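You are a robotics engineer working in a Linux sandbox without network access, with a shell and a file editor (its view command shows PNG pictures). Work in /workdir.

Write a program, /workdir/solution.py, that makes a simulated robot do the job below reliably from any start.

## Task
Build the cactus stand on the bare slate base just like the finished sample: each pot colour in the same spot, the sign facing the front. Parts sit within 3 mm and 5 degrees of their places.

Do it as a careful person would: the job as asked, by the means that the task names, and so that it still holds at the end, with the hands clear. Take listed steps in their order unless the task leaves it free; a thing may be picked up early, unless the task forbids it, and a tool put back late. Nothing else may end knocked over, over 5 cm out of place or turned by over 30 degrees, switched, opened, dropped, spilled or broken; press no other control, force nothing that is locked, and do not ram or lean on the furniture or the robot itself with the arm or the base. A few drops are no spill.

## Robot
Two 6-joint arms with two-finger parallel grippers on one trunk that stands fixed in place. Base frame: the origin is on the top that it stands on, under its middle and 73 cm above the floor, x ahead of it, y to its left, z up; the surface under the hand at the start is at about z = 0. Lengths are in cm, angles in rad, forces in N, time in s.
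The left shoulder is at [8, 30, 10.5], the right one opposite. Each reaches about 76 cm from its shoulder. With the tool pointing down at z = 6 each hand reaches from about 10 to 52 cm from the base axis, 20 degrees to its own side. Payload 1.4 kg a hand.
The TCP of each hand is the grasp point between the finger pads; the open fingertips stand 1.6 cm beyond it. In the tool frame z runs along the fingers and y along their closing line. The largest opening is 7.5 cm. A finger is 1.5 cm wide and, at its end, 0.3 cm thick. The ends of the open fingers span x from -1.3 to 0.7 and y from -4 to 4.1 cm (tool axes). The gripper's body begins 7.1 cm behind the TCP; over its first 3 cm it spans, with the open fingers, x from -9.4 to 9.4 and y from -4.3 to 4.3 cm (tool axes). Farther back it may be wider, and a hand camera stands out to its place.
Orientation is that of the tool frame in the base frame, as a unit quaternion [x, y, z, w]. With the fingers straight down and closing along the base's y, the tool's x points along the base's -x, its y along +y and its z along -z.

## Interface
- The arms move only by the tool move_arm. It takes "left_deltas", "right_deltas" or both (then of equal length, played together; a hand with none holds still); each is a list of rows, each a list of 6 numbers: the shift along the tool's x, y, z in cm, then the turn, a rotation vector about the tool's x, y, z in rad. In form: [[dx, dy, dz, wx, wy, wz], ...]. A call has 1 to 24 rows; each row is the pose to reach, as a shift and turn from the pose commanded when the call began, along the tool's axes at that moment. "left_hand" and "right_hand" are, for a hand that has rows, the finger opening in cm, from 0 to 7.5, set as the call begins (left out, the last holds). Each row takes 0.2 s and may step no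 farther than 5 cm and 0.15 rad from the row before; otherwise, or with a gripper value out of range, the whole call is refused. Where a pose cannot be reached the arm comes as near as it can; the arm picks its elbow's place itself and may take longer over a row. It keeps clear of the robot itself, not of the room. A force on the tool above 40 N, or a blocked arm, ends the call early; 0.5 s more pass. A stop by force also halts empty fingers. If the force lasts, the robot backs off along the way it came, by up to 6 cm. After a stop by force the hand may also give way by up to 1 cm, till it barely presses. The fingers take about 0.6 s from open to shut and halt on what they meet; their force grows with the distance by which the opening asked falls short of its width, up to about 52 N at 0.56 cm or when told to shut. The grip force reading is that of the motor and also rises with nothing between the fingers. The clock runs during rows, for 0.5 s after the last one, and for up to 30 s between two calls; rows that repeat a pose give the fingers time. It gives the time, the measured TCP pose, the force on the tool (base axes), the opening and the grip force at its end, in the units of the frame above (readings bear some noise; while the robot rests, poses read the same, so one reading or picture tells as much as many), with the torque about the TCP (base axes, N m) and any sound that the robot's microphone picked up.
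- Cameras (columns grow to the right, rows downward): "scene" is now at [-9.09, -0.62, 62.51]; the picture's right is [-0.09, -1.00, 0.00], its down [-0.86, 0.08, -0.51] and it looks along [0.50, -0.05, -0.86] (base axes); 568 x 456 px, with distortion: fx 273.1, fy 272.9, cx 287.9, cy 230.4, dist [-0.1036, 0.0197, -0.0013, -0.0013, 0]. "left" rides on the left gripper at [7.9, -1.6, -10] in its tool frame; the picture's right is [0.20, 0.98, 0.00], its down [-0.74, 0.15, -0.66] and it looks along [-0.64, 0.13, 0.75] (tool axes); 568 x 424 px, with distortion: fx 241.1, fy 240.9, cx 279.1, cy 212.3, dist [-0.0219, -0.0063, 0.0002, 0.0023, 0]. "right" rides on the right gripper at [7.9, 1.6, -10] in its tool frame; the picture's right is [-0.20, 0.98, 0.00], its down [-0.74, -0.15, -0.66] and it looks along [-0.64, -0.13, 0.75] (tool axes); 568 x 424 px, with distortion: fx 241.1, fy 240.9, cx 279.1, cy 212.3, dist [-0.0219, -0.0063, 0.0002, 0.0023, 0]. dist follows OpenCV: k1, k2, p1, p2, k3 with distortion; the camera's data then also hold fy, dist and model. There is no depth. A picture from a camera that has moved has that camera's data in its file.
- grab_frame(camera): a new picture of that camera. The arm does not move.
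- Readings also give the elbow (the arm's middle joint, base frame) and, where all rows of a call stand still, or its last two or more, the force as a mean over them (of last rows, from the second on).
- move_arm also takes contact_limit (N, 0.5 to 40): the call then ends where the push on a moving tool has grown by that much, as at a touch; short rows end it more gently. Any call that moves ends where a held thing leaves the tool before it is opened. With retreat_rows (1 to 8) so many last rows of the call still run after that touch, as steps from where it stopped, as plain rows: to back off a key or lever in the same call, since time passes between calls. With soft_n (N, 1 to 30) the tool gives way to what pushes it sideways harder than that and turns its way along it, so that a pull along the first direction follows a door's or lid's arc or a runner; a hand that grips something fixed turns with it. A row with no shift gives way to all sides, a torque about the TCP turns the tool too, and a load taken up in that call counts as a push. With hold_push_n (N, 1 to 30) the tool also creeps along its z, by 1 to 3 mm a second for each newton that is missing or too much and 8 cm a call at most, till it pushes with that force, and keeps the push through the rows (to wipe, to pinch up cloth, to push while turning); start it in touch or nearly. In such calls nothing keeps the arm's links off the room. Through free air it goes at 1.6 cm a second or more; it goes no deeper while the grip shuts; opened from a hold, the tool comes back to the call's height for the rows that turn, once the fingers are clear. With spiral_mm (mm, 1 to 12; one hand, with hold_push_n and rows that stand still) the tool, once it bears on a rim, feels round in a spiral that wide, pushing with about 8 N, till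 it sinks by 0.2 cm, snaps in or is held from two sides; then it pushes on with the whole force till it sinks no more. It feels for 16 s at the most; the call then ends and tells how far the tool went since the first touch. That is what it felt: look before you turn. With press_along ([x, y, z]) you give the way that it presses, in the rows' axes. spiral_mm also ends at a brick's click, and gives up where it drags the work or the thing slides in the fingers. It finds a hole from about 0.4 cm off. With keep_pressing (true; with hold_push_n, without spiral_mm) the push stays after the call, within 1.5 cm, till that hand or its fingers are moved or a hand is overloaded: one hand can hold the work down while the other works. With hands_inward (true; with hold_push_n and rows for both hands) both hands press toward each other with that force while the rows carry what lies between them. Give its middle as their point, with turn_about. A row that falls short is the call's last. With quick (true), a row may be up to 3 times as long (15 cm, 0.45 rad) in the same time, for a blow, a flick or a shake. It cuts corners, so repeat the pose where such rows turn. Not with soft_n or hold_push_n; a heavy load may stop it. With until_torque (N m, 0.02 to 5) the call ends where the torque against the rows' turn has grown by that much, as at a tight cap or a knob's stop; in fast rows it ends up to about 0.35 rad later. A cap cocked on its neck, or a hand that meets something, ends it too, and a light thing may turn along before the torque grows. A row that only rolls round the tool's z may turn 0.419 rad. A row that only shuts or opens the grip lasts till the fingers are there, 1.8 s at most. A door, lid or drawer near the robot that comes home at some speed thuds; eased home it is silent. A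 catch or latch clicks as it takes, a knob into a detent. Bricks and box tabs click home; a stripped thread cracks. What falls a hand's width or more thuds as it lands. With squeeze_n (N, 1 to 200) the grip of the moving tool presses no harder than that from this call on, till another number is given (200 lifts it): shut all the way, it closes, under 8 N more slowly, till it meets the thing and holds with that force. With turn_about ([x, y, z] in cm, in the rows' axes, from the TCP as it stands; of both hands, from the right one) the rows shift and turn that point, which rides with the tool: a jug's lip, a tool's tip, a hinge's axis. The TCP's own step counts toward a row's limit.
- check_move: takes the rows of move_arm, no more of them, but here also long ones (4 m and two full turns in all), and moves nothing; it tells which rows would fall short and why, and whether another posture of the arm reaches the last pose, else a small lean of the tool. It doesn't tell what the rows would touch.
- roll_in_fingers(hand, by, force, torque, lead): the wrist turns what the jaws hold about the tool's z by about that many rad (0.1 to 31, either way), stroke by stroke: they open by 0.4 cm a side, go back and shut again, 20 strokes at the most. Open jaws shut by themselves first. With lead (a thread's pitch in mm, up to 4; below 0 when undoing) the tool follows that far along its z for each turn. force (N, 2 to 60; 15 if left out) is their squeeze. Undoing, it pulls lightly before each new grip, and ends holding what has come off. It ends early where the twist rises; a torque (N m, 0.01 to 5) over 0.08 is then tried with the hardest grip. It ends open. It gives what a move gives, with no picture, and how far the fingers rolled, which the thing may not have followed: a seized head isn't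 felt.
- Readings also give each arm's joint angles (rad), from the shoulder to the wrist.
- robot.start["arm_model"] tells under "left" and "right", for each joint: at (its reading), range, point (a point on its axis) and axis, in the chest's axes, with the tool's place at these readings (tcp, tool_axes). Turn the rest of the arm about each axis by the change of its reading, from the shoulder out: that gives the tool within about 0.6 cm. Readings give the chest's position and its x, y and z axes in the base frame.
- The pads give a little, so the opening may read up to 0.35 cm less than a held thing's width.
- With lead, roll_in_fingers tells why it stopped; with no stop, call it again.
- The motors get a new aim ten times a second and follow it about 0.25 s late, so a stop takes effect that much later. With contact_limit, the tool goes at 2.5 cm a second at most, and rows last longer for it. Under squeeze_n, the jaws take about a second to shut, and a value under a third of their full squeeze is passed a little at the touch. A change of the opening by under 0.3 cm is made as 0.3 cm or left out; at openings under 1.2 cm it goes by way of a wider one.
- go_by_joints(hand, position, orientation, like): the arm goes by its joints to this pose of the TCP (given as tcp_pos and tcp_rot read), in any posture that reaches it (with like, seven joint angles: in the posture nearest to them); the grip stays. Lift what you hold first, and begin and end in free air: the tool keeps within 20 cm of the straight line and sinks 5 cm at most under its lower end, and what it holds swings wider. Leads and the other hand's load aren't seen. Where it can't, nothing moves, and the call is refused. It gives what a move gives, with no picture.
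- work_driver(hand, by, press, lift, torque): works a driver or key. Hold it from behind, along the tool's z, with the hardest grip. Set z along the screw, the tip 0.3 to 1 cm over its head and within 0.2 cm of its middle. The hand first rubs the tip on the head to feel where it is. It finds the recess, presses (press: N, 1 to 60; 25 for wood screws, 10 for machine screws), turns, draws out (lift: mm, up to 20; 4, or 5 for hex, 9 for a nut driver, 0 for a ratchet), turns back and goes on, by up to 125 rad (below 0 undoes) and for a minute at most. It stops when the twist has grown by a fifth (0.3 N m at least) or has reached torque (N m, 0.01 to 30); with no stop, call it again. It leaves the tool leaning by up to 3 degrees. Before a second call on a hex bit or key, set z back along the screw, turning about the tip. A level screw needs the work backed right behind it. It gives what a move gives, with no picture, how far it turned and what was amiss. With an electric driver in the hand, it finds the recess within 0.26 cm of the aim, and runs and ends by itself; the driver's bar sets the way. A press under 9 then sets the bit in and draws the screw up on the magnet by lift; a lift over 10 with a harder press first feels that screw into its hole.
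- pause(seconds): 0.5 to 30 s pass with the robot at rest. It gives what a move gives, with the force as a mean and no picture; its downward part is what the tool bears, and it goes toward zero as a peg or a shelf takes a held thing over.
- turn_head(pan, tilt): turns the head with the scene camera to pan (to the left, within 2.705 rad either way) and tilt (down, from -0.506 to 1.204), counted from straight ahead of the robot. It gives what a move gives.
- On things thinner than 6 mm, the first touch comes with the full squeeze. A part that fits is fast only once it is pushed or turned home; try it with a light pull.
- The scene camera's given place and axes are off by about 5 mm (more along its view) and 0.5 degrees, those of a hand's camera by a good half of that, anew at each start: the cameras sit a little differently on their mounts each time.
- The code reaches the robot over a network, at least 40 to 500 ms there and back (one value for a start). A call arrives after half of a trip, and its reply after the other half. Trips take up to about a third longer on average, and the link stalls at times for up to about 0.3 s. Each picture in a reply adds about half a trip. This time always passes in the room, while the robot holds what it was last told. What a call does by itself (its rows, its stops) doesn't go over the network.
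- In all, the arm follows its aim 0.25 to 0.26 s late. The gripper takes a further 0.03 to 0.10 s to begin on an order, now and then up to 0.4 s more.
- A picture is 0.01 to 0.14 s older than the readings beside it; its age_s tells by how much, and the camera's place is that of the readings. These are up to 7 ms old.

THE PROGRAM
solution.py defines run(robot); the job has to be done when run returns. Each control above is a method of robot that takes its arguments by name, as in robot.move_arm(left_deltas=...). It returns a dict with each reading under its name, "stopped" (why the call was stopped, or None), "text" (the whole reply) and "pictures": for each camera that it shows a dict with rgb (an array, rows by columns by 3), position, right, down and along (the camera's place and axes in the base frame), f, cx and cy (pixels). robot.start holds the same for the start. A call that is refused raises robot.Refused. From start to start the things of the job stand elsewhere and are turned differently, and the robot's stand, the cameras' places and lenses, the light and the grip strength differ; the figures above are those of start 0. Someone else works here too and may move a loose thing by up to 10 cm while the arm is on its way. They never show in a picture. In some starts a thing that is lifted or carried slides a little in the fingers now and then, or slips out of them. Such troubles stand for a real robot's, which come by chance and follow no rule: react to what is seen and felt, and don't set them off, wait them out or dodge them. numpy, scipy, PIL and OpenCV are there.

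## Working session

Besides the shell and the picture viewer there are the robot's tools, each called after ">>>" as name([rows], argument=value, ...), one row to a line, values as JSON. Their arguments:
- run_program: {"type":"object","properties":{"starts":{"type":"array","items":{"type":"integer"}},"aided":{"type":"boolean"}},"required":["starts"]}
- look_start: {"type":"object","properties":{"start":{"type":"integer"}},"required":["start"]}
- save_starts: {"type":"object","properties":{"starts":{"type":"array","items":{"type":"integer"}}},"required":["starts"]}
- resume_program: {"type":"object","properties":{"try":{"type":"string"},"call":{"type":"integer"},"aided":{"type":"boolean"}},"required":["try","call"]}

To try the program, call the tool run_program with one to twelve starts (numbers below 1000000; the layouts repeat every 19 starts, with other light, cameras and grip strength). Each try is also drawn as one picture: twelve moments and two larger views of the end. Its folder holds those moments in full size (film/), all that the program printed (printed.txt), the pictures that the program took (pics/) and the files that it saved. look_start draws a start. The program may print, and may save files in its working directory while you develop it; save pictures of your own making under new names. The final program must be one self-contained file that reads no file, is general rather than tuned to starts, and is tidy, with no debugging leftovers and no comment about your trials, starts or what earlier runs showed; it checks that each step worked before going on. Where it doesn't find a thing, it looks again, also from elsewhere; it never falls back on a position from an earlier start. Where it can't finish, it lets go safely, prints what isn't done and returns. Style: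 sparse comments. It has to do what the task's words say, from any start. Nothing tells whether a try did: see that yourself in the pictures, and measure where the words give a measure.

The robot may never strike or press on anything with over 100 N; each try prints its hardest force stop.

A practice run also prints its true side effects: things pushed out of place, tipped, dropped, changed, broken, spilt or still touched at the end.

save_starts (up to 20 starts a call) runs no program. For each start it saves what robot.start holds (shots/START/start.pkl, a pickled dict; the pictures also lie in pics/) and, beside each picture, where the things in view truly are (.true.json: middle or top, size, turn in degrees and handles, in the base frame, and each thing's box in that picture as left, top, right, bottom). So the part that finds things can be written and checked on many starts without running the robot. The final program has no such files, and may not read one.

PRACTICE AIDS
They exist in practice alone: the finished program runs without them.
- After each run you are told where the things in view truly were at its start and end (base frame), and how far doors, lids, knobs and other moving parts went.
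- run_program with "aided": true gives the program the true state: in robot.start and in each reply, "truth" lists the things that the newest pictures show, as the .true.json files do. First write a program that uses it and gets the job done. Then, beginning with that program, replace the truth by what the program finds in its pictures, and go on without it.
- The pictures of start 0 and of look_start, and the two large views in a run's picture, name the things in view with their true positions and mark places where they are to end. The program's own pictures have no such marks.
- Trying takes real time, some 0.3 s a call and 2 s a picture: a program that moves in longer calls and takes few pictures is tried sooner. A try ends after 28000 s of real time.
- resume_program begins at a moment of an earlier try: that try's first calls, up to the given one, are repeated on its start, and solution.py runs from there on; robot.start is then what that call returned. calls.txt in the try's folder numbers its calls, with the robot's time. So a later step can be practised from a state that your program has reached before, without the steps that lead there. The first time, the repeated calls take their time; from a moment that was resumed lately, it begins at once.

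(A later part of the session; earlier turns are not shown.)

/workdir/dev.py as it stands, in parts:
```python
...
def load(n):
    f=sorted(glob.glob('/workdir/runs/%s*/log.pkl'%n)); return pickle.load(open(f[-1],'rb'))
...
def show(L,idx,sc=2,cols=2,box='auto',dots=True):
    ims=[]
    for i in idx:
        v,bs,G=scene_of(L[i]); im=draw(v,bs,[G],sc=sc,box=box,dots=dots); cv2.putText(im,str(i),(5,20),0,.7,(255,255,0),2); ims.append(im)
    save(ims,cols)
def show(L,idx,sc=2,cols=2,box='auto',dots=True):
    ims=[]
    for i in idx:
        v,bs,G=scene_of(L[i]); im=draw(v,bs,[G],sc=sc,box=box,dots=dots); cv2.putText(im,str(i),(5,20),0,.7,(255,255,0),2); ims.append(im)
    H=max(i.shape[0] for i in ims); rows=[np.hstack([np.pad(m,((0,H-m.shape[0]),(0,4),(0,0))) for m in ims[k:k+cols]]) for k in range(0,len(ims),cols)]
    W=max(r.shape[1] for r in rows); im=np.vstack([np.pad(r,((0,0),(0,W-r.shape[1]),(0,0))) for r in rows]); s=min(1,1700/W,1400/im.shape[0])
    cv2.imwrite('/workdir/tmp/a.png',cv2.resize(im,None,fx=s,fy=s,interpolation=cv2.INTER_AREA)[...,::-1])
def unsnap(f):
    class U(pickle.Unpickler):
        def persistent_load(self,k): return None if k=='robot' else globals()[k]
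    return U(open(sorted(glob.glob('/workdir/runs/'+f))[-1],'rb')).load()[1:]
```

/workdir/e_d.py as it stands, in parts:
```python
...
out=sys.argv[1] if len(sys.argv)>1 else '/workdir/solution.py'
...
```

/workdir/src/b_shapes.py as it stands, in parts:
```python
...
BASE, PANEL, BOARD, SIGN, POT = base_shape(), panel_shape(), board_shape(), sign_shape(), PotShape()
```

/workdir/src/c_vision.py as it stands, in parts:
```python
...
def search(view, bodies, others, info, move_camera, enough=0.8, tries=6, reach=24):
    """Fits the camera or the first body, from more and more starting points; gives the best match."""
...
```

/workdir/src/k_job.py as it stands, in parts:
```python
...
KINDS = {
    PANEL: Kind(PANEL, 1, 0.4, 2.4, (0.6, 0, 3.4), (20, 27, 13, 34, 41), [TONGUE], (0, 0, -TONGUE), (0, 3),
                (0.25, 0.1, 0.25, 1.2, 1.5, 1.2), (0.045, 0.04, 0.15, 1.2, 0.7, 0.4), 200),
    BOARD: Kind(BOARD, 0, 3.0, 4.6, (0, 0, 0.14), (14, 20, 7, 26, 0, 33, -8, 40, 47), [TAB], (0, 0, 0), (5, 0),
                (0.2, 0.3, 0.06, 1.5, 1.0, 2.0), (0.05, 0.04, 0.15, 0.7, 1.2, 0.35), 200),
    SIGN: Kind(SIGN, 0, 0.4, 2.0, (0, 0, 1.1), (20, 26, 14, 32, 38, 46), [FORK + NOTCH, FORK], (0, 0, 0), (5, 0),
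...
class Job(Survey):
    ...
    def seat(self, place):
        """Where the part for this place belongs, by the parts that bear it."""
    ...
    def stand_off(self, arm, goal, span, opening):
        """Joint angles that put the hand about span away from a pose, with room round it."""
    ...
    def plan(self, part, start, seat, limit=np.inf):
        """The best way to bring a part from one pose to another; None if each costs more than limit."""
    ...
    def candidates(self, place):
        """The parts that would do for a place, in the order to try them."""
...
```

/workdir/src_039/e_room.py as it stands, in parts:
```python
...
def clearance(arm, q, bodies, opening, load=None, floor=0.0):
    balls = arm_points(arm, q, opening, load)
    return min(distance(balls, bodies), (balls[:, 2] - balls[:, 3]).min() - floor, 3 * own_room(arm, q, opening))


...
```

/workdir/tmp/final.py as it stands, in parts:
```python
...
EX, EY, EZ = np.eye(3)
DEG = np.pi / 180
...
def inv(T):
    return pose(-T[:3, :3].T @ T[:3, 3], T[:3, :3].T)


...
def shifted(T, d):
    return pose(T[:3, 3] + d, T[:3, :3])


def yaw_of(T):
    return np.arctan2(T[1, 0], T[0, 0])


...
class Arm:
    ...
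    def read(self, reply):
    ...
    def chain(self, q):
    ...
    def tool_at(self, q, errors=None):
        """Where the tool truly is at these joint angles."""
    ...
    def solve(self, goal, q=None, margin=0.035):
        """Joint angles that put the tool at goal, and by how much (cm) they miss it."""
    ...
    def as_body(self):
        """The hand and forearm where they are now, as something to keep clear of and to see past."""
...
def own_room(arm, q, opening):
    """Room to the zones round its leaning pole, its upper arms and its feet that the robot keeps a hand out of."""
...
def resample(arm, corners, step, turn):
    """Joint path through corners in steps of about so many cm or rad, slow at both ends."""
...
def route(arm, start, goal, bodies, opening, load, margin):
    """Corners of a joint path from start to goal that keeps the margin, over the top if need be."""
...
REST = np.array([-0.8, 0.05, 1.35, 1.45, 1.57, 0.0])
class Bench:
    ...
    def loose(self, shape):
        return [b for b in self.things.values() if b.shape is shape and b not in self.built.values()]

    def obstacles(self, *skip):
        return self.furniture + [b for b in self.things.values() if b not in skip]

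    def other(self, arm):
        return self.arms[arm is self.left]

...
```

```bash
cd /workdir && for d in runs/040_start180 runs/040_start182 runs/040_start171 runs/040_start179; do echo $d; cat $d/printed.txt | head -8; grep -n -E "TROUBLE|SHORT|STOP|BLOCKED" $d/log.txt | cut -c1-300; done; for s in 171 180 182; do echo $s; cat runs/039_start$s/printed.txt; done
```

```text
runs/040_start180
right panel: the panel 2 isn't where it was
The stand is built.
wall 1621 cpu 277 {'go_by_joints': (2, 1), 'check_move': (169, 188), 'move_arm': (373, 758), 'turn_head': (4, 3), 'grab_frame': (206, 367)}
67:61 TROUBLE the panel 2 isn't where it was 
runs/040_start182
right panel: the right arm stopped: it fell short
The stand is built.
wall 1485 cpu 257 {'go_by_joints': (3, 2), 'check_move': (187, 184), 'move_arm': (381, 713), 'turn_head': (4, 3), 'grab_frame': (198, 299)}
72:66 STOP r text=None['right hand out of reach, approached as far as the arm can: row 18 (row 18: joint 4 at its end (1 is at the shoulder); short by 2.4 cm and 0.035 rad)'] lag=[0.24,0.22,-0.04,-0.01,0.05,0.13]
73:67 TROUBLE the right arm stopped: it fell short 
runs/040_start171
The stand is built.
wall 1457 cpu 214 {'go_by_joints': (2, 1), 'check_move': (175, 162), 'move_arm': (375, 727), 'turn_head': (3, 2), 'grab_frame': (205, 325)}
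151:145 SHORT r text=right hand would fall short: row 3, 4 (row 3: the arm would meet the robot's body; short by 0.7 cm and 0.017 rad; no clear posture reaches the last pose from here; it does with the tool turned by [-0. first=[1.44,-0.54,2.63,0.47,1.4,-0.21] last=[1.43,-0.5,2.68,0.37,1.39,-0.21]
152:146 BLOCKED 
156:150 SHORT r text=right hand would fall short: row 3, 4 (row 3: the arm would meet the robot's body; short by 0.7 cm and 0.0 rad; no clear posture reaches the last pose from here; it does with the tool turned by [-0.20 first=[1.44,-0.53,2.63,0.46,1.41,-0.21] last=[1.44,-0.5,2.68,0.36,1.39,-0.21]
157:151 BLOCKED 
runs/040_start179
low left pot: the pot 9 isn't where it was
The stand is built.
wall 1352 cpu 207 {'go_by_joints': (2, 1), 'check_move': (166, 172), 'move_arm': (346, 650), 'turn_head': (4, 3), 'grab_frame': (182, 292)}
311:305 TROUBLE the pot 9 isn't where it was 
171
top board: no way to bring a board
The stand is built.
180
right panel: the panel 2 isn't where it was
The stand is built.
182
right panel: the right arm stopped: it fell short
low right pot: the pot 10 isn't where it was
The stand is built.
```

```bash
cd /workdir; sed -n '52,80p' runs/040_start180/log.txt | cut -c1-220; echo; sed -n '62,84p' runs/040_start182/log.txt | cut -c1-260; echo; sed -n '138,175p' runs/040_start171/log.txt | cut -c1-200
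```

```text
46 load l score=0.86 loose=0.1 d=[-0.01,-0.,-0.,-0.,-0.01,-0.1] n=114. w=0.35
47 stand l score=1. d=[-0.1,-0.02,-0.09,-0.04,0.13,-0.11] sd=[0.04,0.04,0.04] lean=[]
48 aside r score=0.77 s2=0.83 d=[-0.03,0.,0.01,0.,-0.05,-0.] sd=[0.02,0.02,0.03] n=191.
49 settle l k=0. e=[-0.01,-0.04,-0.15,0.04,-0.78,-0.11]
50 aligned l e=[0.04,-0.01,1.22,-0.38,0.61,0.11] f=[2.3,-3.5,-1.5]
51 tap l e=[-0.,0.09,0.46,0.53,1.07,0.12] f=[-0.9,0.8,1.3]
52 load l score=0.85 loose=0.1 d=[-0.01,-0.02,-0.,-0.07,-0.01,0.05] n=108. w=0.35
53 stand l score=1. d=[0.08,0.09,-0.04,0.15,0.,0.18] sd=[0.03,0.02,0.02] lean=[]
54 aside r score=0.73 s2=0.83 d=[-0.03,0.,-0.11,0.01,-0.03,0.] sd=[0.03,0.02,0.04] n=177.
55 press l e=[0.01,0.02,-0.05,0.83,0.2,0.01] f=[1.,-2.1,8.6]
56 stand l score=0.92 d=[0.07,-0.14,0.09,-0.3,-0.03,-0.19] sd=[0.05,0.04,0.04] lean=[0.13]
57 placed panel 1 l ok=1. score=0.88 d=[-0.01,-0.,-0.01,-0.05,0.28,0.01] n=304.
58 snapshot 142 panel_-1 
59 plan ('panel', -1) panel 2 r cost=0.63 lean=27. turn=0.
60 part panel 2 r score=0.33 d=[-0.16,-1.39,0.02,-0.08,0.04,-0.18] n=227.
61 TROUBLE the panel 2 isn't where it was 
62 snapshot 147 trouble 
63 survey  things=[('panel 2', 44.7, 4.1, 0), ('rack', 44.7, 6.6, 0), ('holder', 41.5, -7.9, 0), ('sign', 41.5, -7.9, 0), ('base', 29.6, -8.2, 9), ('sample', 49.5, -33.2, 19), ('pot 6', 20.0, -23.6, 0), ('pot 7', 26.8, -
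64 part panel 2 l score=0.81 d=[-0.11,-0.11,-0.36,-1.53,0.33,-0.63] n=233.
65 plan ('panel', -1) panel 2 l cost=1.46 lean=34. turn=0.
66 part panel 2 l score=0.87 d=[0.27,0.29,0.18,1.48,0.07,0.5] n=262.
67 part panel 2 l score=0.81 d=[-0.07,-0.04,-0.01,0.24,0.02,0.07] n=248.
68 settle l k=0. e=[0.21,-0.06,0.38,-0.4,-0.52,0.05]
69 part panel 2 l score=0.83 d=[0.03,0.09,-0.02,0.01,0.05,0.2] n=208.
70 settle l k=1. e=[0.26,-0.04,0.08,-0.61,-0.29,0.13]
71 grip l w=0.35 e=[0.27,-0.07,0.08,-0.61,-0.29,0.13] f=[-0.3,-0.2,0.1]
72 load l score=0.91 loose=0.1 d=[0.,-0.01,0.,-0.11,0.01,-0.04] n=110. w=0.35
73 load l score=0.89 loose=0.1 d=[0.,-0.01,-0.,-0.03,-0.02,-0.11] n=114. w=0.35
74 stand l score=0.91 d=[0.15,0.24,0.1,0.37,-0.04,0.27] sd=[0.03,0.03,0.01] lean=[0.17]

56 tap l e=[-0.04,0.01,0.58,0.05,0.37,-0.06] f=[-3.1,4.3,-0.9]
57 tap l e=[-0.06,0.06,0.14,0.45,0.6,-0.05] f=[-1.,1.3,1.]
58 load l score=0.88 loose=0.1 d=[-0.01,0.02,-0.,0.09,-0.01,-0.13] n=100. w=0.34
59 stand l score=1. d=[-0.08,0.05,-0.05,0.18,0.12,-0.06] sd=[0.03,0.02,0.02] lean=[]
60 aside r score=0.79 s2=0.86 d=[-0.,0.,-0.09,0.01,-0.31,0.02] sd=[0.03,0.02,0.03] n=177.
61 press l e=[0.01,0.01,-0.02,0.26,0.18,-0.02] f=[-0.4,2.2,5.]
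62 stand l score=0.89 d=[0.21,-0.18,0.17,-0.62,-0.11,0.19] sd=[0.04,0.03,0.02] lean=[0.16]
63 placed panel 1 l ok=1. score=0.81 d=[-0.02,-0.,0.03,0.02,0.05,0.06] n=294.
64 snapshot 150 panel_-1 
65 plan ('panel', -1) panel 2 r cost=0.75 lean=27. turn=0.
66 STOP r text=None['right hand out of reach, approached as far as the arm can: row 18 (row 18: joint 4 at its end (1 is at the shoulder); short by 2.4 cm and 0.035 rad)'] lag=[0.24,0.22,-0.04,-0.01,0.05,0.13]
67 TROUBLE the right arm stopped: it fell short 
68 snapshot 156 trouble 
69 survey  things=[('panel 2', 46.4, 3.6, 1), ('rack', 46.4, 6.1, 1), ('holder', 43.2, -8.6, 0), ('sign', 43.2, -8.6, 0), ('base', 33.3, -12.0, 6), ('sample', 48.0, -37.4, -18), ('pot 6', 45.0, -20.0, 0), ('pot 7', 15.7, -28.1, 0), ('pot 8', 24.9, -31.7, 0), (
70 plan ('panel', -1) panel 2 l cost=2.92 lean=41. turn=0.
71 part panel 2 l score=0.78 d=[-0.05,0.12,-0.16,0.4,0.11,-0.12] n=268.
72 part panel 2 l score=0.91 d=[-0.06,0.01,-0.,0.12,-0.02,0.05] n=266.
73 settle l k=1. e=[0.03,-0.1,-0.06,-0.28,-0.27,-0.17]
74 part panel 2 l score=0.85 d=[0.01,-0.07,0.01,-0.14,0.07,-0.06] n=212.
75 settle l k=2. e=[0.06,-0.04,-0.08,-0.28,-0.24,-0.22]
76 grip l w=0.32 e=[0.07,-0.05,-0.08,-0.28,-0.24,-0.23] f=[0.4,-1.,0.8]
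77 load l score=0.88 loose=0.1 d=[0.,-0.03,0.,-0.18,-0.01,0.19] n=111. w=0.32
78 load l score=0.84 loose=0.1 d=[0.,-0.02,0.,-0.11,-0.02,0.3] n=116. w=0.32

132 tap r e=[-0.03,-0.03,0.68,-0.09,0.21,-0.52] f=[-0.9,-2.9,0.4]
133 tap r e=[-0.07,-0.04,0.53,-0.25,0.46,-0.51] f=[1.4,-0.4,2.]
134 tap r e=[-0.12,-0.06,0.28,-0.45,0.76,-0.5] f=[0.9,0.6,3.2]
135 load r score=0.89 loose=0.1 d=[0.,0.01,0.,-0.07,-0.01,-0.16] n=107. w=0.32
136 stand r score=0.82 d=[-0.06,-0.03,-0.05,-0.03,0.18,0.04] sd=[0.04,0.03,0.02] lean=[-0.11]
137 aside l score=0.86 s2=0.83 d=[0.04,0.,-0.04,-0.,-0.04,0.01] sd=[0.03,0.02,0.03] n=225.
138 press r e=[0.01,-0.01,-0.04,-0.24,0.41,-0.47] f=[1.3,0.8,7.4]
139 stand r score=0.87 d=[0.28,0.19,0.1,0.17,-0.33,-0.06] sd=[0.05,0.04,0.03] lean=[-0.11,-0.08]
140 placed panel 2 r ok=1. score=0.87 d=[0.04,-0.02,-0.05,-0.1,-0.06,-0.1] n=194.
141 snapshot 257 board_0 
142 plan ('board', 0) board 3 r cost=5.54 lean=33. turn=0.
143 part board 3 r score=0.94 d=[0.33,0.11,0.4,-0.06,-0.04,-1.75] n=210.
144 part board 3 r score=0.78 d=[0.08,-0.06,-0.18,0.4,0.1,0.19] n=276.
145 SHORT r text=right hand would fall short: row 3, 4 (row 3: the arm would meet the robot's body; short by 0.7 cm and 0.017 rad; no clear posture reaches the last pose from here; it does with the to
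146 BLOCKED 
147 plan ('board', 0) board 3 r cost=6.47 lean=33. turn=0.
148 part board 3 r score=0.96 d=[-0.01,0.13,0.22,-0.34,-0.14,0.01] n=196.
149 part board 3 r score=0.82 d=[0.07,-0.09,-0.2,0.51,0.11,-0.08] n=268.
150 SHORT r text=right hand would fall short: row 3, 4 (row 3: the arm would meet the robot's body; short by 0.7 cm and 0.0 rad; no clear posture reaches the last pose from here; it does with the tool
151 BLOCKED 
152 plan ('board', 0) board 3 l cost=6.88 lean=14. turn=0.
153 part board 3 l score=0.96 d=[-0.34,-0.09,0.18,0.36,-0.09,0.06] n=252.
154 part board 3 l score=0.92 d=[-0.02,0.08,-0.09,-0.14,0.01,0.04] n=251.
155 settle l k=1. e=[-0.06,0.03,0.04,-0.01,0.17,-0.01]
156 part board 3 l score=0.93 d=[0.01,-0.07,-0.16,-0.09,0.19,-0.02] n=251.
157 settle l k=1. e=[-0.03,-0.03,0.03,-0.49,0.35,-0.2]
158 grip l w=2.93 e=[-0.03,-0.03,0.03,-0.49,0.35,-0.2] f=[1.2,0.8,0.]
159 load l score=0.96 loose=5. d=[0.,-0.17,0.06,-0.77,-0.13,0.49] n=195. w=2.93
160 load l score=0.96 loose=5. d=[-0.,0.03,0.03,0.08,0.08,0.52] n=196. w=2.93
161 stand l score=0.81 d=[-0.58,-0.18,-0.14,-0.31,0.9,-0.47] sd=[0.04,0.04,0.02] lean=[-0.18,0.06]
162 snapshot 295 hover 
163 load l score=0.95 loose=5. d=[0.,-0.,0.02,-0.53,0.11,0.51] n=190. w=2.93
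164 stand l score=0.79 d=[0.19,-0.12,0.11,-0.36,-0.13,0.2] sd=[0.03,0.03,0.02] lean=[-0.07,0.21]
165 settle l k=0. e=[0.08,0.01,0.27,0.12,-0.14,0.23]
166 settle l k=4. e=[-0.04,0.01,0.12,0.24,0.21,-0.01]
167 load l score=0.95 loose=5. d=[0.,-0.,-0.,-0.05,0.04,0.47] n=195. w=2.93
168 stand l score=0.82 d=[0.03,0.01,-0.06,0.03,-0.02,0.02] sd=[0.03,0.03,0.02] lean=[-0.03,0.]
169 settle l k=0. e=[-0.,0.02,0.06,0.32,0.26,0.13]
```

```bash
cd /workdir && cat src/e_room.py src/h_bench.py
```

```text
# ---------------------------------------------------------------- keeping clear of things

OVERHEAD = 7.0
FOOT = ConvexHull(np.vstack([rectangle((-3.6, 3.6), (-10, 10), 0), circle(0, 0, 6.4, 3.6, 8)])).equations


@functools.lru_cache(64)
def hand_points(side, opening):
    """Points that cover the hand, in the tool's frame, each with a radius."""
    fingers, body = Shape((1, 1, 1)), Shape((1, 1, 1))
    fingers.solids = gripper_shape(side, opening).solids[:4]
    body.box((-9.2, 0.7), (-4.2, 4.2), (-8.3, -6.9))
    body.box((-9, -7), (-2.5, 2.5), (-10.4, -8.3))
    wrist = [(-4.4, 0, z, 3.3) for z in (-11, -13.5, -16)]
    camera = [(8.4, 1.8 * side, -11.2, 2.1)] + [(x, 0.2 * side * x, -11.5, 1.8) for x in (0, 2, 4, 6)]
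    return np.vstack([np.pad(fingers.skin(0.7), ((0, 0), (0, 1))),
                      np.pad(body.skin(0.9), ((0, 0), (0, 1)), constant_values=0.2), wrist, camera])


@functools.lru_cache(64)
def load_points(shape):
    return shape.skin(0.6)


def post_shape(radius, height):
    S = block_shape((-radius, radius), (-radius, radius), (0, height))
    S.blocks = np.array([[0, 0, 0, 0, 0, max(height - radius, 0), radius]], float)
    return S


def distance(points, bodies):
    """Least distance from balls (x, y, z, radius) to the bodies' blocks."""
    least = 6.0
    for b in bodies:
        P = (points[:, :3] - b.T[:3, 3]) @ b.T[:3, :3]
        near = np.linalg.norm(P - b.shape.centre, axis=1) - points[:, 3] < b.shape.radius + least
        if near.any():
            B, P = b.shape.blocks, P[near, None]
            out = np.maximum(B[:, :3] - P, P - B[:, 3:6])
            d = np.linalg.norm(np.maximum(out, 0), axis=2) + np.minimum(out.max(2), 0)
            least = min(least, (d - B[:, 6] - points[near, 3:]).min())
    return least


def arm_points(arm, q, opening, load):
    """Balls that cover the hand, the forearm and a load (shape, pose in the tool's frame)."""
    T, joints = arm.tool_at(q), arm.chain(q)[2]
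    balls = hand_points(arm.side, round(opening, 1))
    if load is not None:
        balls = np.vstack([balls, np.pad(apply(load[1], load_points(load[0])), ((0, 0), (0, 1)))])
    links = np.vstack([np.linspace(joints[2], joints[3], 8), (joints[3] + joints[4]) / 2, joints[4]])
    return np.vstack([np.c_[apply(T, balls[:, :3]), balls[:, 3]], np.c_[links, np.full(len(links), 4.0)]])


def own_room(arm, q, opening):
    """Room to the zones round its leaning pole, its upper arms and its feet that the robot keeps a hand out of."""
    balls = hand_points(arm.side, round(opening, 1))
    T, _, joints = arm.chain(q)
    P, upper = apply(T, balls[:, :3]), joints[2] - joints[1]
    along = np.clip((P - joints[1]) @ upper / (upper @ upper), 0, 1)
    foot = (np.c_[P[:, 0], np.abs(P[:, 1]), P[:, 2]] - np.abs(joints[0]) * [1, 1, 0]) @ FOOT[:, :3].T + FOOT[:, 3]
    return (np.min([np.hypot(P[:, 0] + 0.145 * P[:, 2], P[:, 1]) - 5.4,
                    np.linalg.norm(P - joints[1] - along[:, None] * upper, axis=1) - 4.85,
                    np.hypot(P[:, 0] - joints[0, 0] - 1.2, P[:, 1] + 1.05 * joints[0, 1]) - 5.9,
                    foot.max(1) - 2.0], 0) - balls[:, 3]).min()


def clearance(arm, q, bodies, opening, load=None, floor=0.0):
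    balls = arm_points(arm, q, opening, load)
    return min(distance(balls, bodies), (balls[:, 2] - balls[:, 3]).min() - floor, 3 * own_room(arm, q, opening))


def resample(arm, corners, step, turn):
    """Joint path through corners in steps of about so many cm or rad, slow at both ends."""
    path = np.vstack([corners[:1]] + [np.linspace(a, b, 9)[1:] for a, b in zip(corners, corners[1:])])
    poses = [arm.chain(q)[0] for q in path]
    gaps = np.array([gap(a, b) for a, b in zip(poses, poses[1:])])
    length = np.maximum(np.linalg.norm(gaps[:, :3], axis=1) / step, np.linalg.norm(gaps[:, 3:], axis=1) / turn)
    length = np.r_[0, np.cumsum(length + 1e-6)]
    n = int(length[-1]) + 3
    pace = np.minimum(1, np.minimum(np.arange(1, n + 1) / 2, np.arange(n, 0, -1) / 3))
    at = np.cumsum(pace) / pace.sum() * length[-1]
    return np.array([np.interp(at, length, path[:, j]) for j in range(6)]).T


def route(arm, start, goal, bodies, opening, load, margin):
    """Corners of a joint path from start to goal that keeps the margin, over the top if need be."""
    def room(q):
        return clearance(arm, q, bodies, opening, load)

    def lowest(q):
        balls = arm_points(arm, q, opening, load)
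        return (balls[:, 2] - balls[:, 3]).min()

    def climb(q, height, back):
        T, out = arm.tool_at(q), [q]
        rise = height - T[2, 3]
        for s in np.linspace(0, 1, 2 + int(rise / 4))[1:] if rise > 0.5 else ():
            way = EZ - back * (T[:3, 2] - T[2, 2] * EZ)
            out.append(arm.solve(shifted(T, s * rise * way), out[-1])[0])
        return out

    ends = [(arm.tool_at(q)[:3, 3], room(q), lowest(q)) for q in (start, goal)]
    top = max(end[0][2] for end in ends)
    best = (-9, None)
    for height in [0, top, top + 3] + [h for h in (9, 12, 15, 18, 21, 24, 28, 32) if h > top + 4]:
        for back in (0, 0.7, -0.8) if height else (0,):
            corners = climb(start, height, back) + climb(goal, height, back)[::-1]
            worst = 9
            for q in resample(arm, corners, 1.2, 0.08):
                at = arm.tool_at(q)[:3, 3]
                need = min([margin] + [0.7 * free - 0.1 + 0.1 * np.linalg.norm(at - p) for p, free, _ in ends])
                high = min([OVERHEAD] + [low - 1 + 0.7 * np.linalg.norm((at - p)[:2]) for p, _, low in ends])
                worst = min(worst, room(q) - need, lowest(q) - high)
                if worst < best[0]:
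                    break
            if worst >= 0:
                return corners
            best = max(best, (worst, corners), key=lambda b: b[0])
    return best[1] if best[0] > -0.5 * margin else None


# ---------------------------------------------------------------- the bench: what is where, and getting about

REST = np.array([-0.8, 0.05, 1.35, 1.45, 1.57, 0.0])


class Bench:
    def __init__(self, robot):
        self.robot = robot
        self.arms = self.left, self.right = Arm(robot, "left"), Arm(robot, "right")
        self.things, self.built, self.calibrated = {}, {}, []
        self.furniture = [Body(post_shape(2.3, 70), pose(R=rot(-0.145 * EY))), Body(post_shape(4.5, 5), pose())]
        self.furniture += [Body(post_shape(4.5, 16), flat_pose(*arm.points[0, :2], 0)) for arm in self.arms]

    @property
    def base(self):
        return self.things["base"]

    def loose(self, shape):
        return [b for b in self.things.values() if b.shape is shape and b not in self.built.values()]

    def obstacles(self, *skip):
        return self.furniture + [b for b in self.things.values() if b not in skip]

    def other(self, arm):
        return self.arms[arm is self.left]

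    def travel(self, arm, goal, margin=1.5, opening=None, alone=True):
        """Goes to joint angles around everything known; if alone, the other arm is parked first."""
        if alone:
            self.park(self.other(arm))
        load = arm.load and (arm.load.shape, arm.mount @ arm.load.T)
        bodies = self.obstacles() + [self.other(arm).as_body()]
        corners = route(arm, arm.q, goal, bodies, max(arm.width, opening or 0), load, margin)
        if corners is None:
            raise Blocked(f"no free way for the {arm.name} hand")
        arm.follow(resample(arm, corners, *((2.5, 0.09) if load else (3.5, 0.11))), opening)

    def vantages(self, arm, subjects, spans, leans):
        """Joint angles at which the camera, with open fingers, tells where the subjects are, the best first."""
        partner = self.other(arm).as_body()
        sunk = Body(partner.shape, shifted(partner.T, -2.5 * EZ))
        fingers = Body(gripper_shape(arm.side, 7.5), inv(arm.mount), rides=True)
        scene = list(dict.fromkeys([fingers, partner, *subjects, *self.things.values()]))
        centre = np.mean([apply(b.T, b.shape.centre) for b in subjects], 0)
        away, view, found = centre - arm.points[0], copy.copy(arm.lens), []
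        for turn, lean, span in itertools.product(range(-120, 121, 20), leans, spans):
            axes = tool_axes(np.arctan2(away[1], away[0]) + turn * DEG, lean * DEG)
            q, off = arm.solve(looking_at(arm, centre, axes, span, 16 * DEG), margin=0.08)
            if off > 3 or clearance(arm, q, self.obstacles(), 7.5, floor=3) < 2.5 or \
                    distance(arm_points(arm, q, 7.5, None), [partner, sunk]) < 3.5:
                continue
            view.T, cost = arm.tool_at(q) @ arm.mount, 0.002 * np.abs(q - arm.q).max()
            for b in subjects:
                e = outline(view, b, scene, 0.5)
                J, weight = edge_slopes(view, b, e)[0], np.minimum(e["size"] / 3, 1.5) / (1 + 4 * (e["kind"] == CREASE))
                known = spread(1, 10) if b.info is None else b.info
                left = np.diag(np.linalg.inv(J.T @ (J * weight[:, None]) + known))
                cost += np.sqrt(left[:3].sum() + 16 * left[3:].sum() * (b.shape is not POT))
                if b.info is not None:
                    cost += 0.15 * (1 - len(J) / max(len(outline(view, b, [b])["P"]), 1))
            found.append((cost, q))
        return [q for _, q in sorted(found, key=lambda f: f[0])]

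    def turn_to(self, arm, subjects, spans, tried, leans=(15, 30, 45)):
        """Takes the camera to a view of the subjects that isn't among those tried; false if there is none."""
        fresh = (q for q in self.vantages(arm, subjects, spans, leans)
                 if all(a is not arm or np.abs(q - old).max() > 0.25 for a, old in tried))
        for q in itertools.islice(fresh, 4):
            tried.append((arm, q))
            with contextlib.suppress(Blocked):
                self.travel(arm, q, 2.5, 7.5, alone=False)
                return True
        return False

    def look_over(self, subjects, spans, tried, leans=(15, 30, 45)):
        """Parks one arm and turns the other, the nearer if it can, to the subjects; gives that arm."""
        for arm in sorted(self.calibrated, key=lambda arm: np.linalg.norm(subjects[0].T[:3, 3] - arm.points[0])):
            self.park(self.other(arm))
            if self.turn_to(arm, subjects, spans, tried, leans):
                return arm
        return None

    def park(self, arm):
        if np.abs(arm.q - REST).max() > 0.2:
            self.travel(arm, REST, 2.0, alone=False)

    def clear_view(self):
        for arm in self.arms:
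            back = arm.solve(pose(arm.points[0] * [1, 1, 0] + [22, 0, 15], tool_axes(0, 5 * DEG)), arm.q)[0]
            arm.follow(resample(arm, [arm.q, back, REST], 3.5, 0.11))

    def calibrate(self, arm):
        """Learns an arm's errors from pictures of the bare base; true if enough of them showed it."""
        base, arm.errors = self.base, USUAL.copy()
        cal, centre = Calibration(arm, base.T), apply(base.T, BASE_TOP * EZ)
        away = centre - arm.points[0]
        heading, candidates = np.arctan2(away[1], away[0]), []
        for turn, lean, bend, span in itertools.product((0, -45, 45, -95, 95), (-10, 10, 30), (5, 25, 40), (19, 25)):
            axes = rot(EZ * heading) @ rot(-EY * bend * DEG) @ tool_axes(turn * DEG, lean * DEG)
            goal = looking_at(arm, centre, axes, span)
            if goal[2, 3] > 7:
                q, off = arm.solve(goal, margin=0.1)
                if off < 0.1 and clearance(arm, q, self.obstacles(), 7.5, floor=2.5) > 3:
                    candidates.append(q)
        plan, views = cal.choose(candidates, 8), []
        while plan:
            q = plan.pop(int(np.argmin([np.abs(q - arm.q).max() for q in plan])))
            self.travel(arm, q, 3.0, 7.5)
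            view = arm.picture()
            if not views:
                seat_camera(arm, [view])
                view.T = arm.tool @ arm.mount
            views.append(view)
            info = np.linalg.inv(cal.doubt(arm.q) * 1.5 + np.linalg.inv(spread(0.1, 0.3)))
            others = [arm.fingers()] + [b for b in self.things.values() if b is not base]
            score = search(view, [base], others, info, True, 0.85, 12, 24 if len(cal.shots) > 2 else 48)
            if score > 0.7:
                cal.add(inv(base.T) @ view.T, view.cov)
            note("calibrate", arm, view, [base], score=score, )  #DEBUG
            if len(views) - len(cal.shots) > 3:
                break
        return len(cal.shots) > 4
```

```bash
cd /workdir && ls runs/040_start182/*.pkl | head -8; sed -n '148,160p' runs/040_start182/calls.txt | cut -c1-200; python - <<'E'
from dev import *
job,ex=unsnap('040_start182/snap_150_panel_-1.pkl')
part=job.things['panel 2']; plan=job.plan(part,part.T,job.seat(('panel',-1))); arm=plan.arm
print(arm.name,arm.q,arm.limits.T)
job.left.motor=REST.copy()
goal=job.stand_off(arm,part.T@plan.grasp,7.0,plan.opening)
corners=route(arm,arm.q,goal,job.obstacles()+[job.left.as_body()],7.5,None,1.85)
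print(np.array(corners))
for k,q in enumerate(resample(arm,corners,3.5,0.11)): print(k,q,arm.chain(q)[0][:3,3])
L=load('040_start182'); print(L[66]['motor'],L[66]['aim'])
E
```

```text
runs/040_start182/log.pkl
runs/040_start182/snap_097_panel_1.pkl
runs/040_start182/snap_121_hover.pkl
runs/040_start182/snap_150_panel_-1.pkl
runs/040_start182/snap_156_trouble.pkl
runs/040_start182/snap_183_hover.pkl
runs/040_start182/snap_222_board_0.pkl
runs/040_start182/snap_246_hover.pkl
148 208.4 s check_move
149 209.7 s move_arm
150 209.8 s grab_frame
151 211.2 s check_move
152 216.6 s move_arm
153 216.8 s check_move
154 217.6 s move_arm
155 218.3 s check_move
156 222.6 s move_arm
157 223.8 s go_by_joints
158 223.9 s check_move
159 228.3 s move_arm
160 229.5 s turn_head
right [-0.801  0.046  1.355  1.448  1.571 -0.007] [[-2.583 -1.536  0.035 -1.536  0.035 -2.059]
 [ 3.019  2.059  3.054  1.536  3.107  2.059]]
[[-0.801  0.046  1.355  1.448  1.571 -0.007]
 [ 0.793  0.95   0.07   1.501  1.881  0.679]
 [ 0.793  0.806  0.47   1.37   1.88   0.684]
 [ 0.793  1.059  0.07   1.501  1.879  0.689]
 [ 0.793  0.942  0.422  1.455  1.878  0.693]]
0 [-0.752  0.074  1.316  1.45   1.58   0.014] [ 27.765 -50.506  22.902]
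1 [-0.655  0.129  1.237  1.453  1.599  0.056] [ 30.926 -49.428  23.354]
2 [-0.561  0.182  1.161  1.456  1.617  0.096] [ 33.953 -47.968  23.72 ]
3 [-0.47   0.233  1.088  1.459  1.635  0.135] [ 36.779 -46.179  24.007]
4 [-0.382  0.284  1.017  1.462  1.652  0.173] [ 39.434 -44.053  24.228]
5 [-0.297  0.332  0.949  1.465  1.669  0.21 ] [ 41.797 -41.71   24.383]
6 [-0.213  0.379  0.881  1.468  1.685  0.246] [ 43.968 -39.061  24.487]
7 [-0.133  0.425  0.817  1.47   1.701  0.28 ] [ 45.811 -36.292  24.537]
8 [-0.054  0.469  0.753  1.473  1.716  0.314] [ 47.408 -33.309  24.543]
9 [0.023 0.513 0.691 1.475 1.731 0.347] [ 48.722 -30.182  24.508]
10 [0.098 0.556 0.63  1.478 1.746 0.38 ] [ 49.73  -26.997  24.436]
11 [0.172 0.598 0.57  1.48  1.76  0.412] [ 50.465 -23.671  24.328]
12 [0.245 0.639 0.512 1.483 1.774 0.443] [ 50.901 -20.347  24.191]
13 [0.316 0.679 0.455 1.485 1.788 0.473] [ 51.055 -16.993  24.026]
14 [0.387 0.719 0.398 1.487 1.802 0.504] [ 50.925 -13.584  23.831]
15 [0.455 0.758 0.343 1.49  1.815 0.533] [ 50.526 -10.276  23.617]
16 [0.523 0.797 0.288 1.492 1.828 0.563] [49.858 -6.982 23.379]
17 [0.591 0.835 0.233 1.494 1.841 0.592] [48.918 -3.709 23.118]
18 [0.657 0.872 0.18  1.496 1.854 0.62 ] [47.752 -0.593 22.844]
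19 [0.722 0.91  0.127 1.499 1.867 0.648] [46.339  2.453 22.552]
20 [0.788 0.947 0.074 1.501 1.88  0.677] [44.68   5.413 22.24 ]
21 [0.793 0.837 0.383 1.398 1.88  0.683] [43.956  5.098 19.666]
22 [0.793 0.998 0.165 1.47  1.879 0.688] [44.946  6.142 17.311]
23 [0.793 1.007 0.224 1.481 1.879 0.691] [44.443  5.655 15.078]
24 [0.793 0.964 0.356 1.464 1.878 0.692] [43.615  4.825 13.697]
25 [0.793 0.942 0.422 1.455 1.878 0.693] [43.138  4.346 13.004]
[0.559 0.803 0.284 1.499 1.829 0.573] [0.796 1.025 0.24  1.492 1.881 0.703]
```

```bash
cd /workdir && python - <<'E'
from dev import *
L=load('040_start180')
for i,r in enumerate(L[:67]):
    if r['tag'].startswith('part') or r['tag'] in('survey','grip'): print(i,r['tag'],r['arm'],r['kw'].get('score'),r['kw'].get('d'),[b[1][:3,3] for b in r.get('bodies',[])])
show(L,[60,64,66],sc=2,cols=3,box=None)
E
```

```text
0 survey None None None [array([44.663,  9.248,  1.35 ]), array([44.837,  4.252,  1.35 ]), array([44.75,  6.75,  0.  ]), array([41.5, -8. ,  0. ]), array([41.5, -8. ,  0.3]), array([29.481, -8.353,  0.001]), array([ 49.5 , -33.25,   0.  ]), array([13., 10.,  0.]), array([ 13.5, -15.5,   0. ]), array([23.75, 10.75,  0.  ]), array([ 19.75, -23.75,   0.  ]), array([ 27., -20.,   0.]), array([ 36.  , -24.25,   0.  ]), array([ 19.25, -32.25,   0.  ]), array([ 37. , -28.5,   0. ]), array([ 27.5, -35.5,   0. ]), array([ 21.25, -39.25,   0.  ]), array([ 21.25, -43.25,   0.  ])]
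26 part panel 1 left 0.8174273858921162 [-0.018 -0.173 -0.189  0.17   0.162 -1.792] [array([44.651,  9.075,  1.161])]
27 part sign right 0.896551724137931 [-0.048  0.115  0.159 -0.009 -0.017  0.536] [array([41.454, -7.884,  0.459])]
30 part panel 1 left 0.8298611111111112 [ 0.212  0.195 -0.099  0.017 -0.007 -0.178] [array([44.862,  9.271,  1.062])]
31 part panel 1 left 0.8041666666666667 [-0.226  0.076 -0.03   0.5   -0.069  0.219] [array([44.637,  9.347,  1.033])]
33 part panel 1 left 0.8028169014084507 [ 0.122 -0.005  0.06  -0.066  0.108 -0.107] [array([44.759,  9.343,  1.093])]
35 grip left None None []
60 part panel 2 right 0.33480176211453744 [-0.157 -1.394  0.015 -0.082  0.041 -0.182] [array([44.516,  2.68 ,  1.365])]
63 survey None None None [array([44.669,  4.075,  1.35 ]), array([44.66 ,  6.575,  0.   ]), array([41.454, -7.884,  0.   ]), array([41.454, -7.884,  0.459]), array([29.618, -8.247, -0.049]), array([ 49.476, -33.176,  -0.08 ]), array([ 19.974, -23.633,  -0.144]), array([ 26.761, -19.564,  -0.051]), array([ 35.746, -24.14 ,  -0.114]), array([ 19.538, -32.224,  -0.153]), array([ 36.791, -28.304,  -0.048]), array([ 27.674, -34.943,  -0.132]), array([29.339, -2.423,  1.535]), array([13., 10.,  0.]), array([ 13.5, -15.5,   0. ]), array([23.75, 10.75,  0.  ])]
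64 part panel 2 left 0.8111587982832618 [-0.11  -0.11  -0.356 -1.526  0.325 -0.629] [array([44.559,  3.964,  0.994])]
66 part panel 2 left 0.8702290076335878 [0.265 0.29  0.181 1.478 0.074 0.503] [array([44.827,  4.257,  1.166])]
```

View /workdir/tmp/a.png

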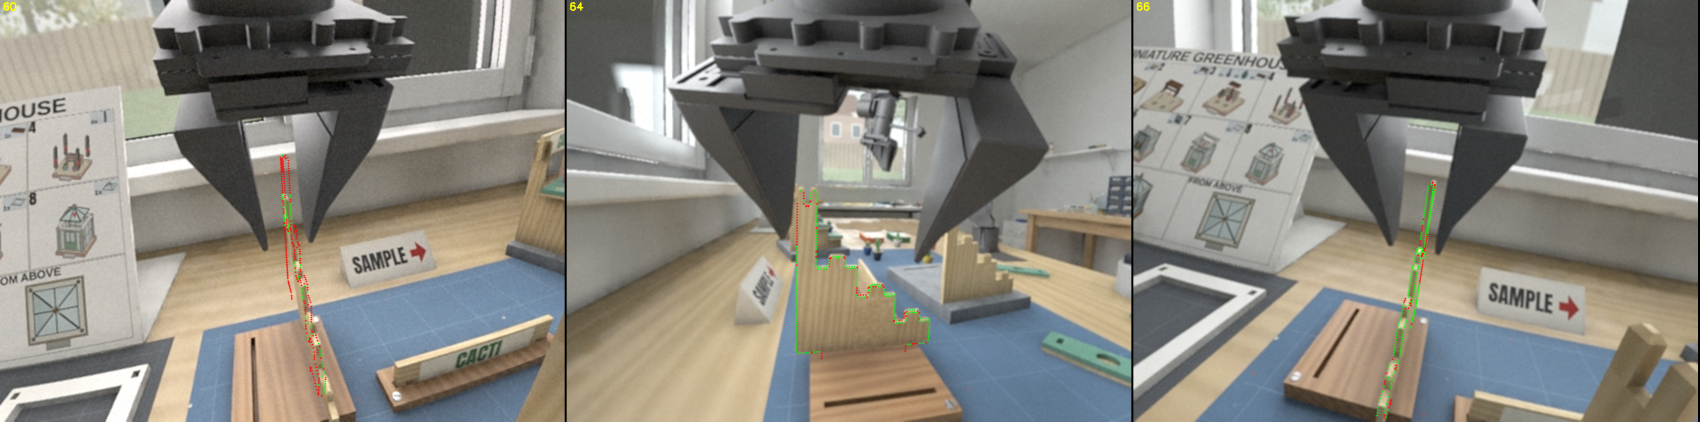

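```bash
cd /workdir && python - <<'E'
from dev import *
import re
for d in sorted(glob.glob('runs/03[78]*')+glob.glob('runs/040*')):
    t=open(d+'/log.txt').read()
    x=[l[:230] for l in t.split('\n') if re.search('TROUBLE|SHORT|STOP|relay',l)]
    if x: print(d); [print('   ',l) for l in x]
job,ex=unsnap('040_start171/snap_257_board_0.pkl')
print([(b.name,b.T[:2,3].round(1),round(yaw_of(b.T)/DEG)) for b in job.loose(BOARD)])
L=load('040_start171')
for i in (145,150):
    for k in ('first','last'): q=L[i]['kw'][k]; print(own_room(job.right,q,L[i]['width']),L[i]['width'],job.right.chain(q)[0][:3,3],job.right.tool_at(q)[:3,3])
    print(L[i]['kw']['text'])
E
```

```text
runs/037_start133
    161 SHORT r text=right hand would fall short: row 3, 4 (row 3: the arm would meet the robot's body; short by 0.6 cm and 0.017 rad; no clear posture reaches the last pose from here; it does with the tool turned by [-0. first=[1.45,
    166 SHORT r text=right hand would fall short: row 3, 4 (row 3: the arm would meet the robot's body; short by 0.8 cm and 0.017 rad; no clear posture reaches the last pose from here; it does with the tool turned by [-0. first=[1.44,
    168 relay board 3 l cost=3.79 opening=4.6 z=[-0.,-0.14,-0.99] to=[18.,3.]
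    278 TROUBLE the pot 10 isn't where it was 
runs/037_start135
    127 TROUBLE the board 4 isn't where it was 
runs/037_start136
    187 TROUBLE the pot 7 isn't where it was 
runs/037_start138
    196 SHORT l text=left hand would fall short: row 3, 4, 5 (row 3: the arm would meet the other arm; short by 0.4 cm and 0.0 rad; no clear posture reaches the last pose from here; it does with the tool turned by [-0.244 first=[1.38,
    601 TROUBLE not seen in its place: sign 
    607 TROUBLE the sign isn't where it was 
    613 TROUBLE the sign isn't where it was 
    824 TROUBLE the sign doesn't go in 
    1034 TROUBLE the sign doesn't go in 
    1131 TROUBLE the sign has shifted in the fingers 
    1138 TROUBLE the stand isn't where it was 
    1145 TROUBLE the stand isn't where it was 
runs/037_start140
    10 TROUBLE the left hand's camera doesn't find the base where it was 
runs/037_start144
    194 relay pot 6 r cost=5.6 opening=3.8 z=[-0.28,0.,-0.96] to=[33.,-24.]
    197 SHORT r text=right hand would fall short: row 1, 2, 3, 4 (row 1: the arm would meet the robot's body; short by 0.9 cm and 0.017 rad; another posture of the arm reaches the last pose) first=[-0.18,-0.25,2.49,1.21,1.43,0.39] las
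    199 relay pot 6 r cost=10.95 opening=3. z=[-0.28,0.,-0.96] to=[33.,-24.]
    364 TROUBLE the pot 11 isn't where it was 
runs/037_start147
    187 relay pot 7 r cost=6. opening=3. z=[-0.45,0.,-0.89] to=[30.,-27.]
runs/037_start150
    157 TROUBLE the stand isn't where it was 
    267 TROUBLE the pot 11 isn't where it was 
    280 relay pot 14 r cost=7.12 opening=3. z=[-0.14,0.,-0.99] to=[30.,-9.]
runs/038_start137
    245 TROUBLE the pot 9 isn't where it was 
runs/038_start138
    184 STOP l text=None['left hand out of reach, approached as far as the arm can: row 1 (row 1: the arm would meet the other arm; short by 0.7 cm and 0.017 rad)'] lag=[0.,0.04,0.,-0.01,0.,-0.]
    185 TROUBLE the left arm stopped: it fell short 
runs/038_start142
    3 TROUBLE the rack can't be found 
runs/038_start145
    124 TROUBLE the board 4 isn't where it was 
runs/038_start152
    93 SHORT r text=right hand would fall short: row 2, 3, 4 (row 2: the arm would meet the robot's body; short by 0.3 cm and 0.017 rad; no clear posture reaches the last pose from here; it does with the tool turned by [ first=[1.45,-
    98 SHORT r text=right hand would fall short: row 3, 4 (row 3: the arm would meet the robot's body; short by 0.7 cm and 0.017 rad; no clear posture reaches the last pose from here; it does with the tool turned by [-0. first=[1.45,-
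    154 relay board 3 l cost=3.89 opening=4.6 z=[-0.,-0.14,-0.99] to=[18.,3.]
    157 SHORT l text=left hand would fall short: row 3 (row 3: the arm would meet the robot's body; short by 0.5 cm and 0.017 rad; another posture of the arm reaches the last pose) first=[1.54,0.9,0.91,1.44,1.6,0.03] last=[1.54,0.91,0
    159 relay board 3 l cost=7.12 opening=4.6 z=[-0.,-0.14,-0.99] to=[18.,3.]
    162 SHORT l text=left hand would fall short: row 3 (row 3: the arm would meet the robot's body; short by 0.9 cm and 0.017 rad; another posture of the arm reaches the last pose) first=[1.53,0.91,0.88,1.46,1.61,0.02] last=[1.53,0.92
    164 relay board 3 l cost=10.04 opening=4.6 z=[-0.,-0.14,-0.99] to=[18.,3.]
    167 SHORT l text=left hand would fall short: row 3, 4 (row 3: the arm would meet the robot's body; short by 0.8 cm and 0.017 rad; no clear posture reaches the last pose from here; it does with the tool turned by [-0.1 first=[1.53,
    169 relay board 3 r cost=11.67 opening=4.6 z=[0.,0.54,-0.84] to=[27.,6.]
    172 SHORT r text=right hand would fall short: row 2, 3, 4 (row 2: the arm would meet the robot's body; short by 0.5 cm and 0.017 rad; no clear posture reaches the last pose from here; it does with the tool turned by [ first=[1.46,
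    174 relay board 3 l cost=12.36 opening=4.6 z=[0.,0.,-1.] to=[18.,3.]
runs/038_start163
    185 relay pot 6 r cost=3.22 opening=3.8 z=[-0.28,0.,-0.96] to=[36.,-24.]
runs/038_start169
    181 relay pot 13 r cost=8.71 opening=3. z=[-0.14,0.,-0.99] to=[18.,-36.]
runs/040_start171
    145 SHORT r text=right hand would fall short: row 3, 4 (row 3: the arm would meet the robot's body; short by 0.7 cm and 0.017 rad; no clear posture reaches the last pose from here; it does with the tool turned by [-0. first=[1.44,
    150 SHORT r text=right hand would fall short: row 3, 4 (row 3: the arm would meet the robot's body; short by 0.7 cm and 0.0 rad; no clear posture reaches the last pose from here; it does with the tool turned by [-0.20 first=[1.44,
runs/040_start179
    305 TROUBLE the pot 9 isn't where it was 
runs/040_start180
    61 TROUBLE the panel 2 isn't where it was 
runs/040_start182
    66 STOP r text=None['right hand out of reach, approached as far as the arm can: row 18 (row 18: joint 4 at its end (1 is at the shoulder); short by 2.4 cm and 0.035 rad)'] lag=[0.24,0.22,-0.04,-0.01,0.05,0.13]
    67 TROUBLE the right arm stopped: it fell short 
    192 relay pot 7 r cost=4.02 opening=3.8 z=[-0.28,0.,-0.96] to=[33.,-24.]
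[('board 3', array([ 8. , -6.8]), 9), ('board 4', array([26.2,  6. ]), 30), ('board 5', array([34.5,  8. ]), 3)]
0.41469657353374556 4.64 [ 6.931 -7.668  3.735] [ 8.131 -8.419  3.049]
0.24853329359348697 4.64 [ 7.091 -7.124  2.435] [ 8.289 -7.896  1.728]
right hand would fall short: row 3, 4 (row 3: the arm would meet the robot's body; short by 0.7 cm and 0.017 rad; no clear posture reaches the last pose from here; it does with the tool turned by [-0.
0.614987241150128 4.64 [ 7.252 -7.452  3.799] [ 8.445 -8.206  3.108]
0.25593787892733166 4.64 [ 7.018 -7.078  2.455] [ 8.22  -7.848  1.744]
right hand would fall short: row 3, 4 (row 3: the arm would meet the robot's body; short by 0.7 cm and 0.0 rad; no clear posture reaches the last pose from here; it does with the tool turned by [-0.20
```

```bash
cd /workdir && cat > t56.py <<'E'
from dev import *
import inspect
from multiprocessing import Pool
src=open('src/e_room.py').read(); a=src.index('def route(')
exec(src[a:].replace('def route(','def route2(').replace('s * rise * way), out[-1])[0]','s * rise * way), out[-1], BENT)[0]'))
BENT=np.array([0.035,0.035,0.3,0.07,0.035,0.035])
def work(f):
    job,ex=unsnap(f[5:]); out=[]
    place=('sign',) if 'sign' in f else ('panel',-1 if '-1' in f else 1)
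    part=job.candidates(place)[0]; plan=job.plan(part,part.T,job.seat(place)); arm=plan.arm
    for A in job.arms: A.motor=REST.copy()
    goal=job.stand_off(arm,part.T@plan.grasp,7.0,plan.opening); other=[job.other(arm).as_body()]
    kind=KINDS[part.shape]
    q1=arm.solve(shifted(part.T@plan.grasp,kind.lift*EZ))[0]; q2=arm.solve(shifted(job.seat(place)@plan.grasp,(1.5+kind.rims[0])*EZ))[0]
    for s,g,bodies,op,ld,m in ((REST,goal,job.obstacles(),7.5,None,1.85),(q1,q2,job.obstacles(part),0.4,(part.shape,inv(plan.grasp)),1.5)):
        for R in (route,route2):
            c=R(arm,s,g,bodies+other,op,ld,m)
            out+= [np.nan,np.nan] if c is None else [np.array(c)[:,2].min(),min(clearance(arm,q,bodies,op,ld) for q in resample(arm,c,1.2,.08))]
    return f,np.array(out)
F=[f for d in sorted(glob.glob('runs/03[78]*')+glob.glob('runs/040*')) for k in ('panel_1','panel_-1','sign') for f in glob.glob(d+f'/snap_*_{k}.pkl')[:1]]
R=Pool(2).map(work,F); A=np.array([r[1] for r in R]); print(len(A),np.isnan(A).sum(0)); 
for f,r in R:
    if np.nanmin(r[::2])<0.29 or np.isnan(r).any(): print(f,r)
E
time python t56.py
```

```text
84 [0 0 0 0 0 0 0 0]
runs/037_start133/snap_130_panel_-1.pkl [0.07  5.258 0.335 5.213 0.305 1.132 0.335 1.13 ]
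runs/037_start135/snap_136_panel_-1.pkl [0.085 3.449 0.335 4.604 0.135 1.178 0.335 1.178]
runs/037_start136/snap_134_panel_-1.pkl [0.07  2.972 0.335 5.035 0.124 1.182 0.335 1.188]
runs/037_start138/snap_140_panel_-1.pkl [0.097 5.258 0.335 5.247 0.07  1.191 0.335 1.18 ]
runs/037_start139/snap_163_panel_-1.pkl [0.259 4.372 0.335 4.372 0.07  1.187 0.335 1.179]
runs/037_start140/snap_169_panel_-1.pkl [0.281 5.231 0.342 5.231 0.539 1.177 0.539 1.177]
runs/037_start141/snap_134_panel_-1.pkl [1.283 2.145 1.283 2.145 0.145 1.154 0.335 1.152]
runs/037_start144/snap_144_panel_-1.pkl [0.07  3.226 0.335 5.258 0.07  1.126 0.335 1.182]
runs/037_start146/snap_094_panel_1.pkl [0.096 3.293 0.335 3.761 0.259 0.811 0.335 0.803]
runs/037_start146/snap_160_panel_-1.pkl [0.445 4.717 0.5   4.717 0.07  1.126 0.343 1.128]
runs/037_start147/snap_131_panel_-1.pkl [0.133 3.968 0.335 5.258 0.07  1.164 0.335 1.18 ]
runs/037_start148/snap_137_panel_-1.pkl [0.265 4.113 0.335 4.113 0.07  1.189 0.335 1.162]
runs/038_start134/snap_148_panel_-1.pkl [0.303 5.258 0.364 5.258 0.268 1.182 0.335 1.179]
runs/038_start138/snap_158_panel_-1.pkl [0.07  5.258 0.335 5.236 0.07  1.192 0.335 1.18 ]
runs/038_start142/snap_147_panel_-1.pkl [0.07  5.243 0.335 5.258 0.472 1.146 0.472 1.146]
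runs/038_start143/snap_170_panel_-1.pkl [0.139 3.898 0.335 5.208 0.33  1.124 0.335 1.128]
runs/038_start145/snap_146_panel_-1.pkl [0.256 5.153 0.335 5.141 0.07  1.188 0.335 1.163]
runs/038_start149/snap_098_panel_1.pkl [0.144 3.739 0.335 3.79  0.64  0.957 0.64  0.957]
runs/038_start149/snap_155_panel_-1.pkl [0.429 4.717 0.485 4.717 0.263 1.141 0.335 1.179]
runs/038_start151/snap_149_panel_-1.pkl [0.07  5.258 0.335 5.258 0.07  1.122 0.335 1.165]
runs/038_start152/snap_141_panel_-1.pkl [0.07  5.258 0.335 5.205 0.375 1.141 0.375 1.141]
runs/038_start157/snap_167_panel_-1.pkl [0.07  5.258 0.335 5.207 0.07  1.191 0.335 1.179]
runs/038_start163/snap_153_panel_-1.pkl [0.072 2.929 0.335 4.87  0.13  1.18  0.335 1.103]
runs/040_start171/snap_154_panel_-1.pkl [0.245 5.258 0.335 5.258 0.242 1.136 0.335 1.13 ]
runs/040_start179/snap_147_panel_-1.pkl [1.287 2.146 1.287 2.146 0.129 1.161 0.335 1.156]
runs/040_start180/snap_142_panel_-1.pkl [0.258 5.248 0.335 5.258 0.5   1.134 0.5   1.134]
runs/040_start182/snap_150_panel_-1.pkl [0.07  3.137 0.335 5.216 0.07  1.114 0.335 1.184]
real	2m48.774s
user	5m16.254s
sys	0m0.873s
```

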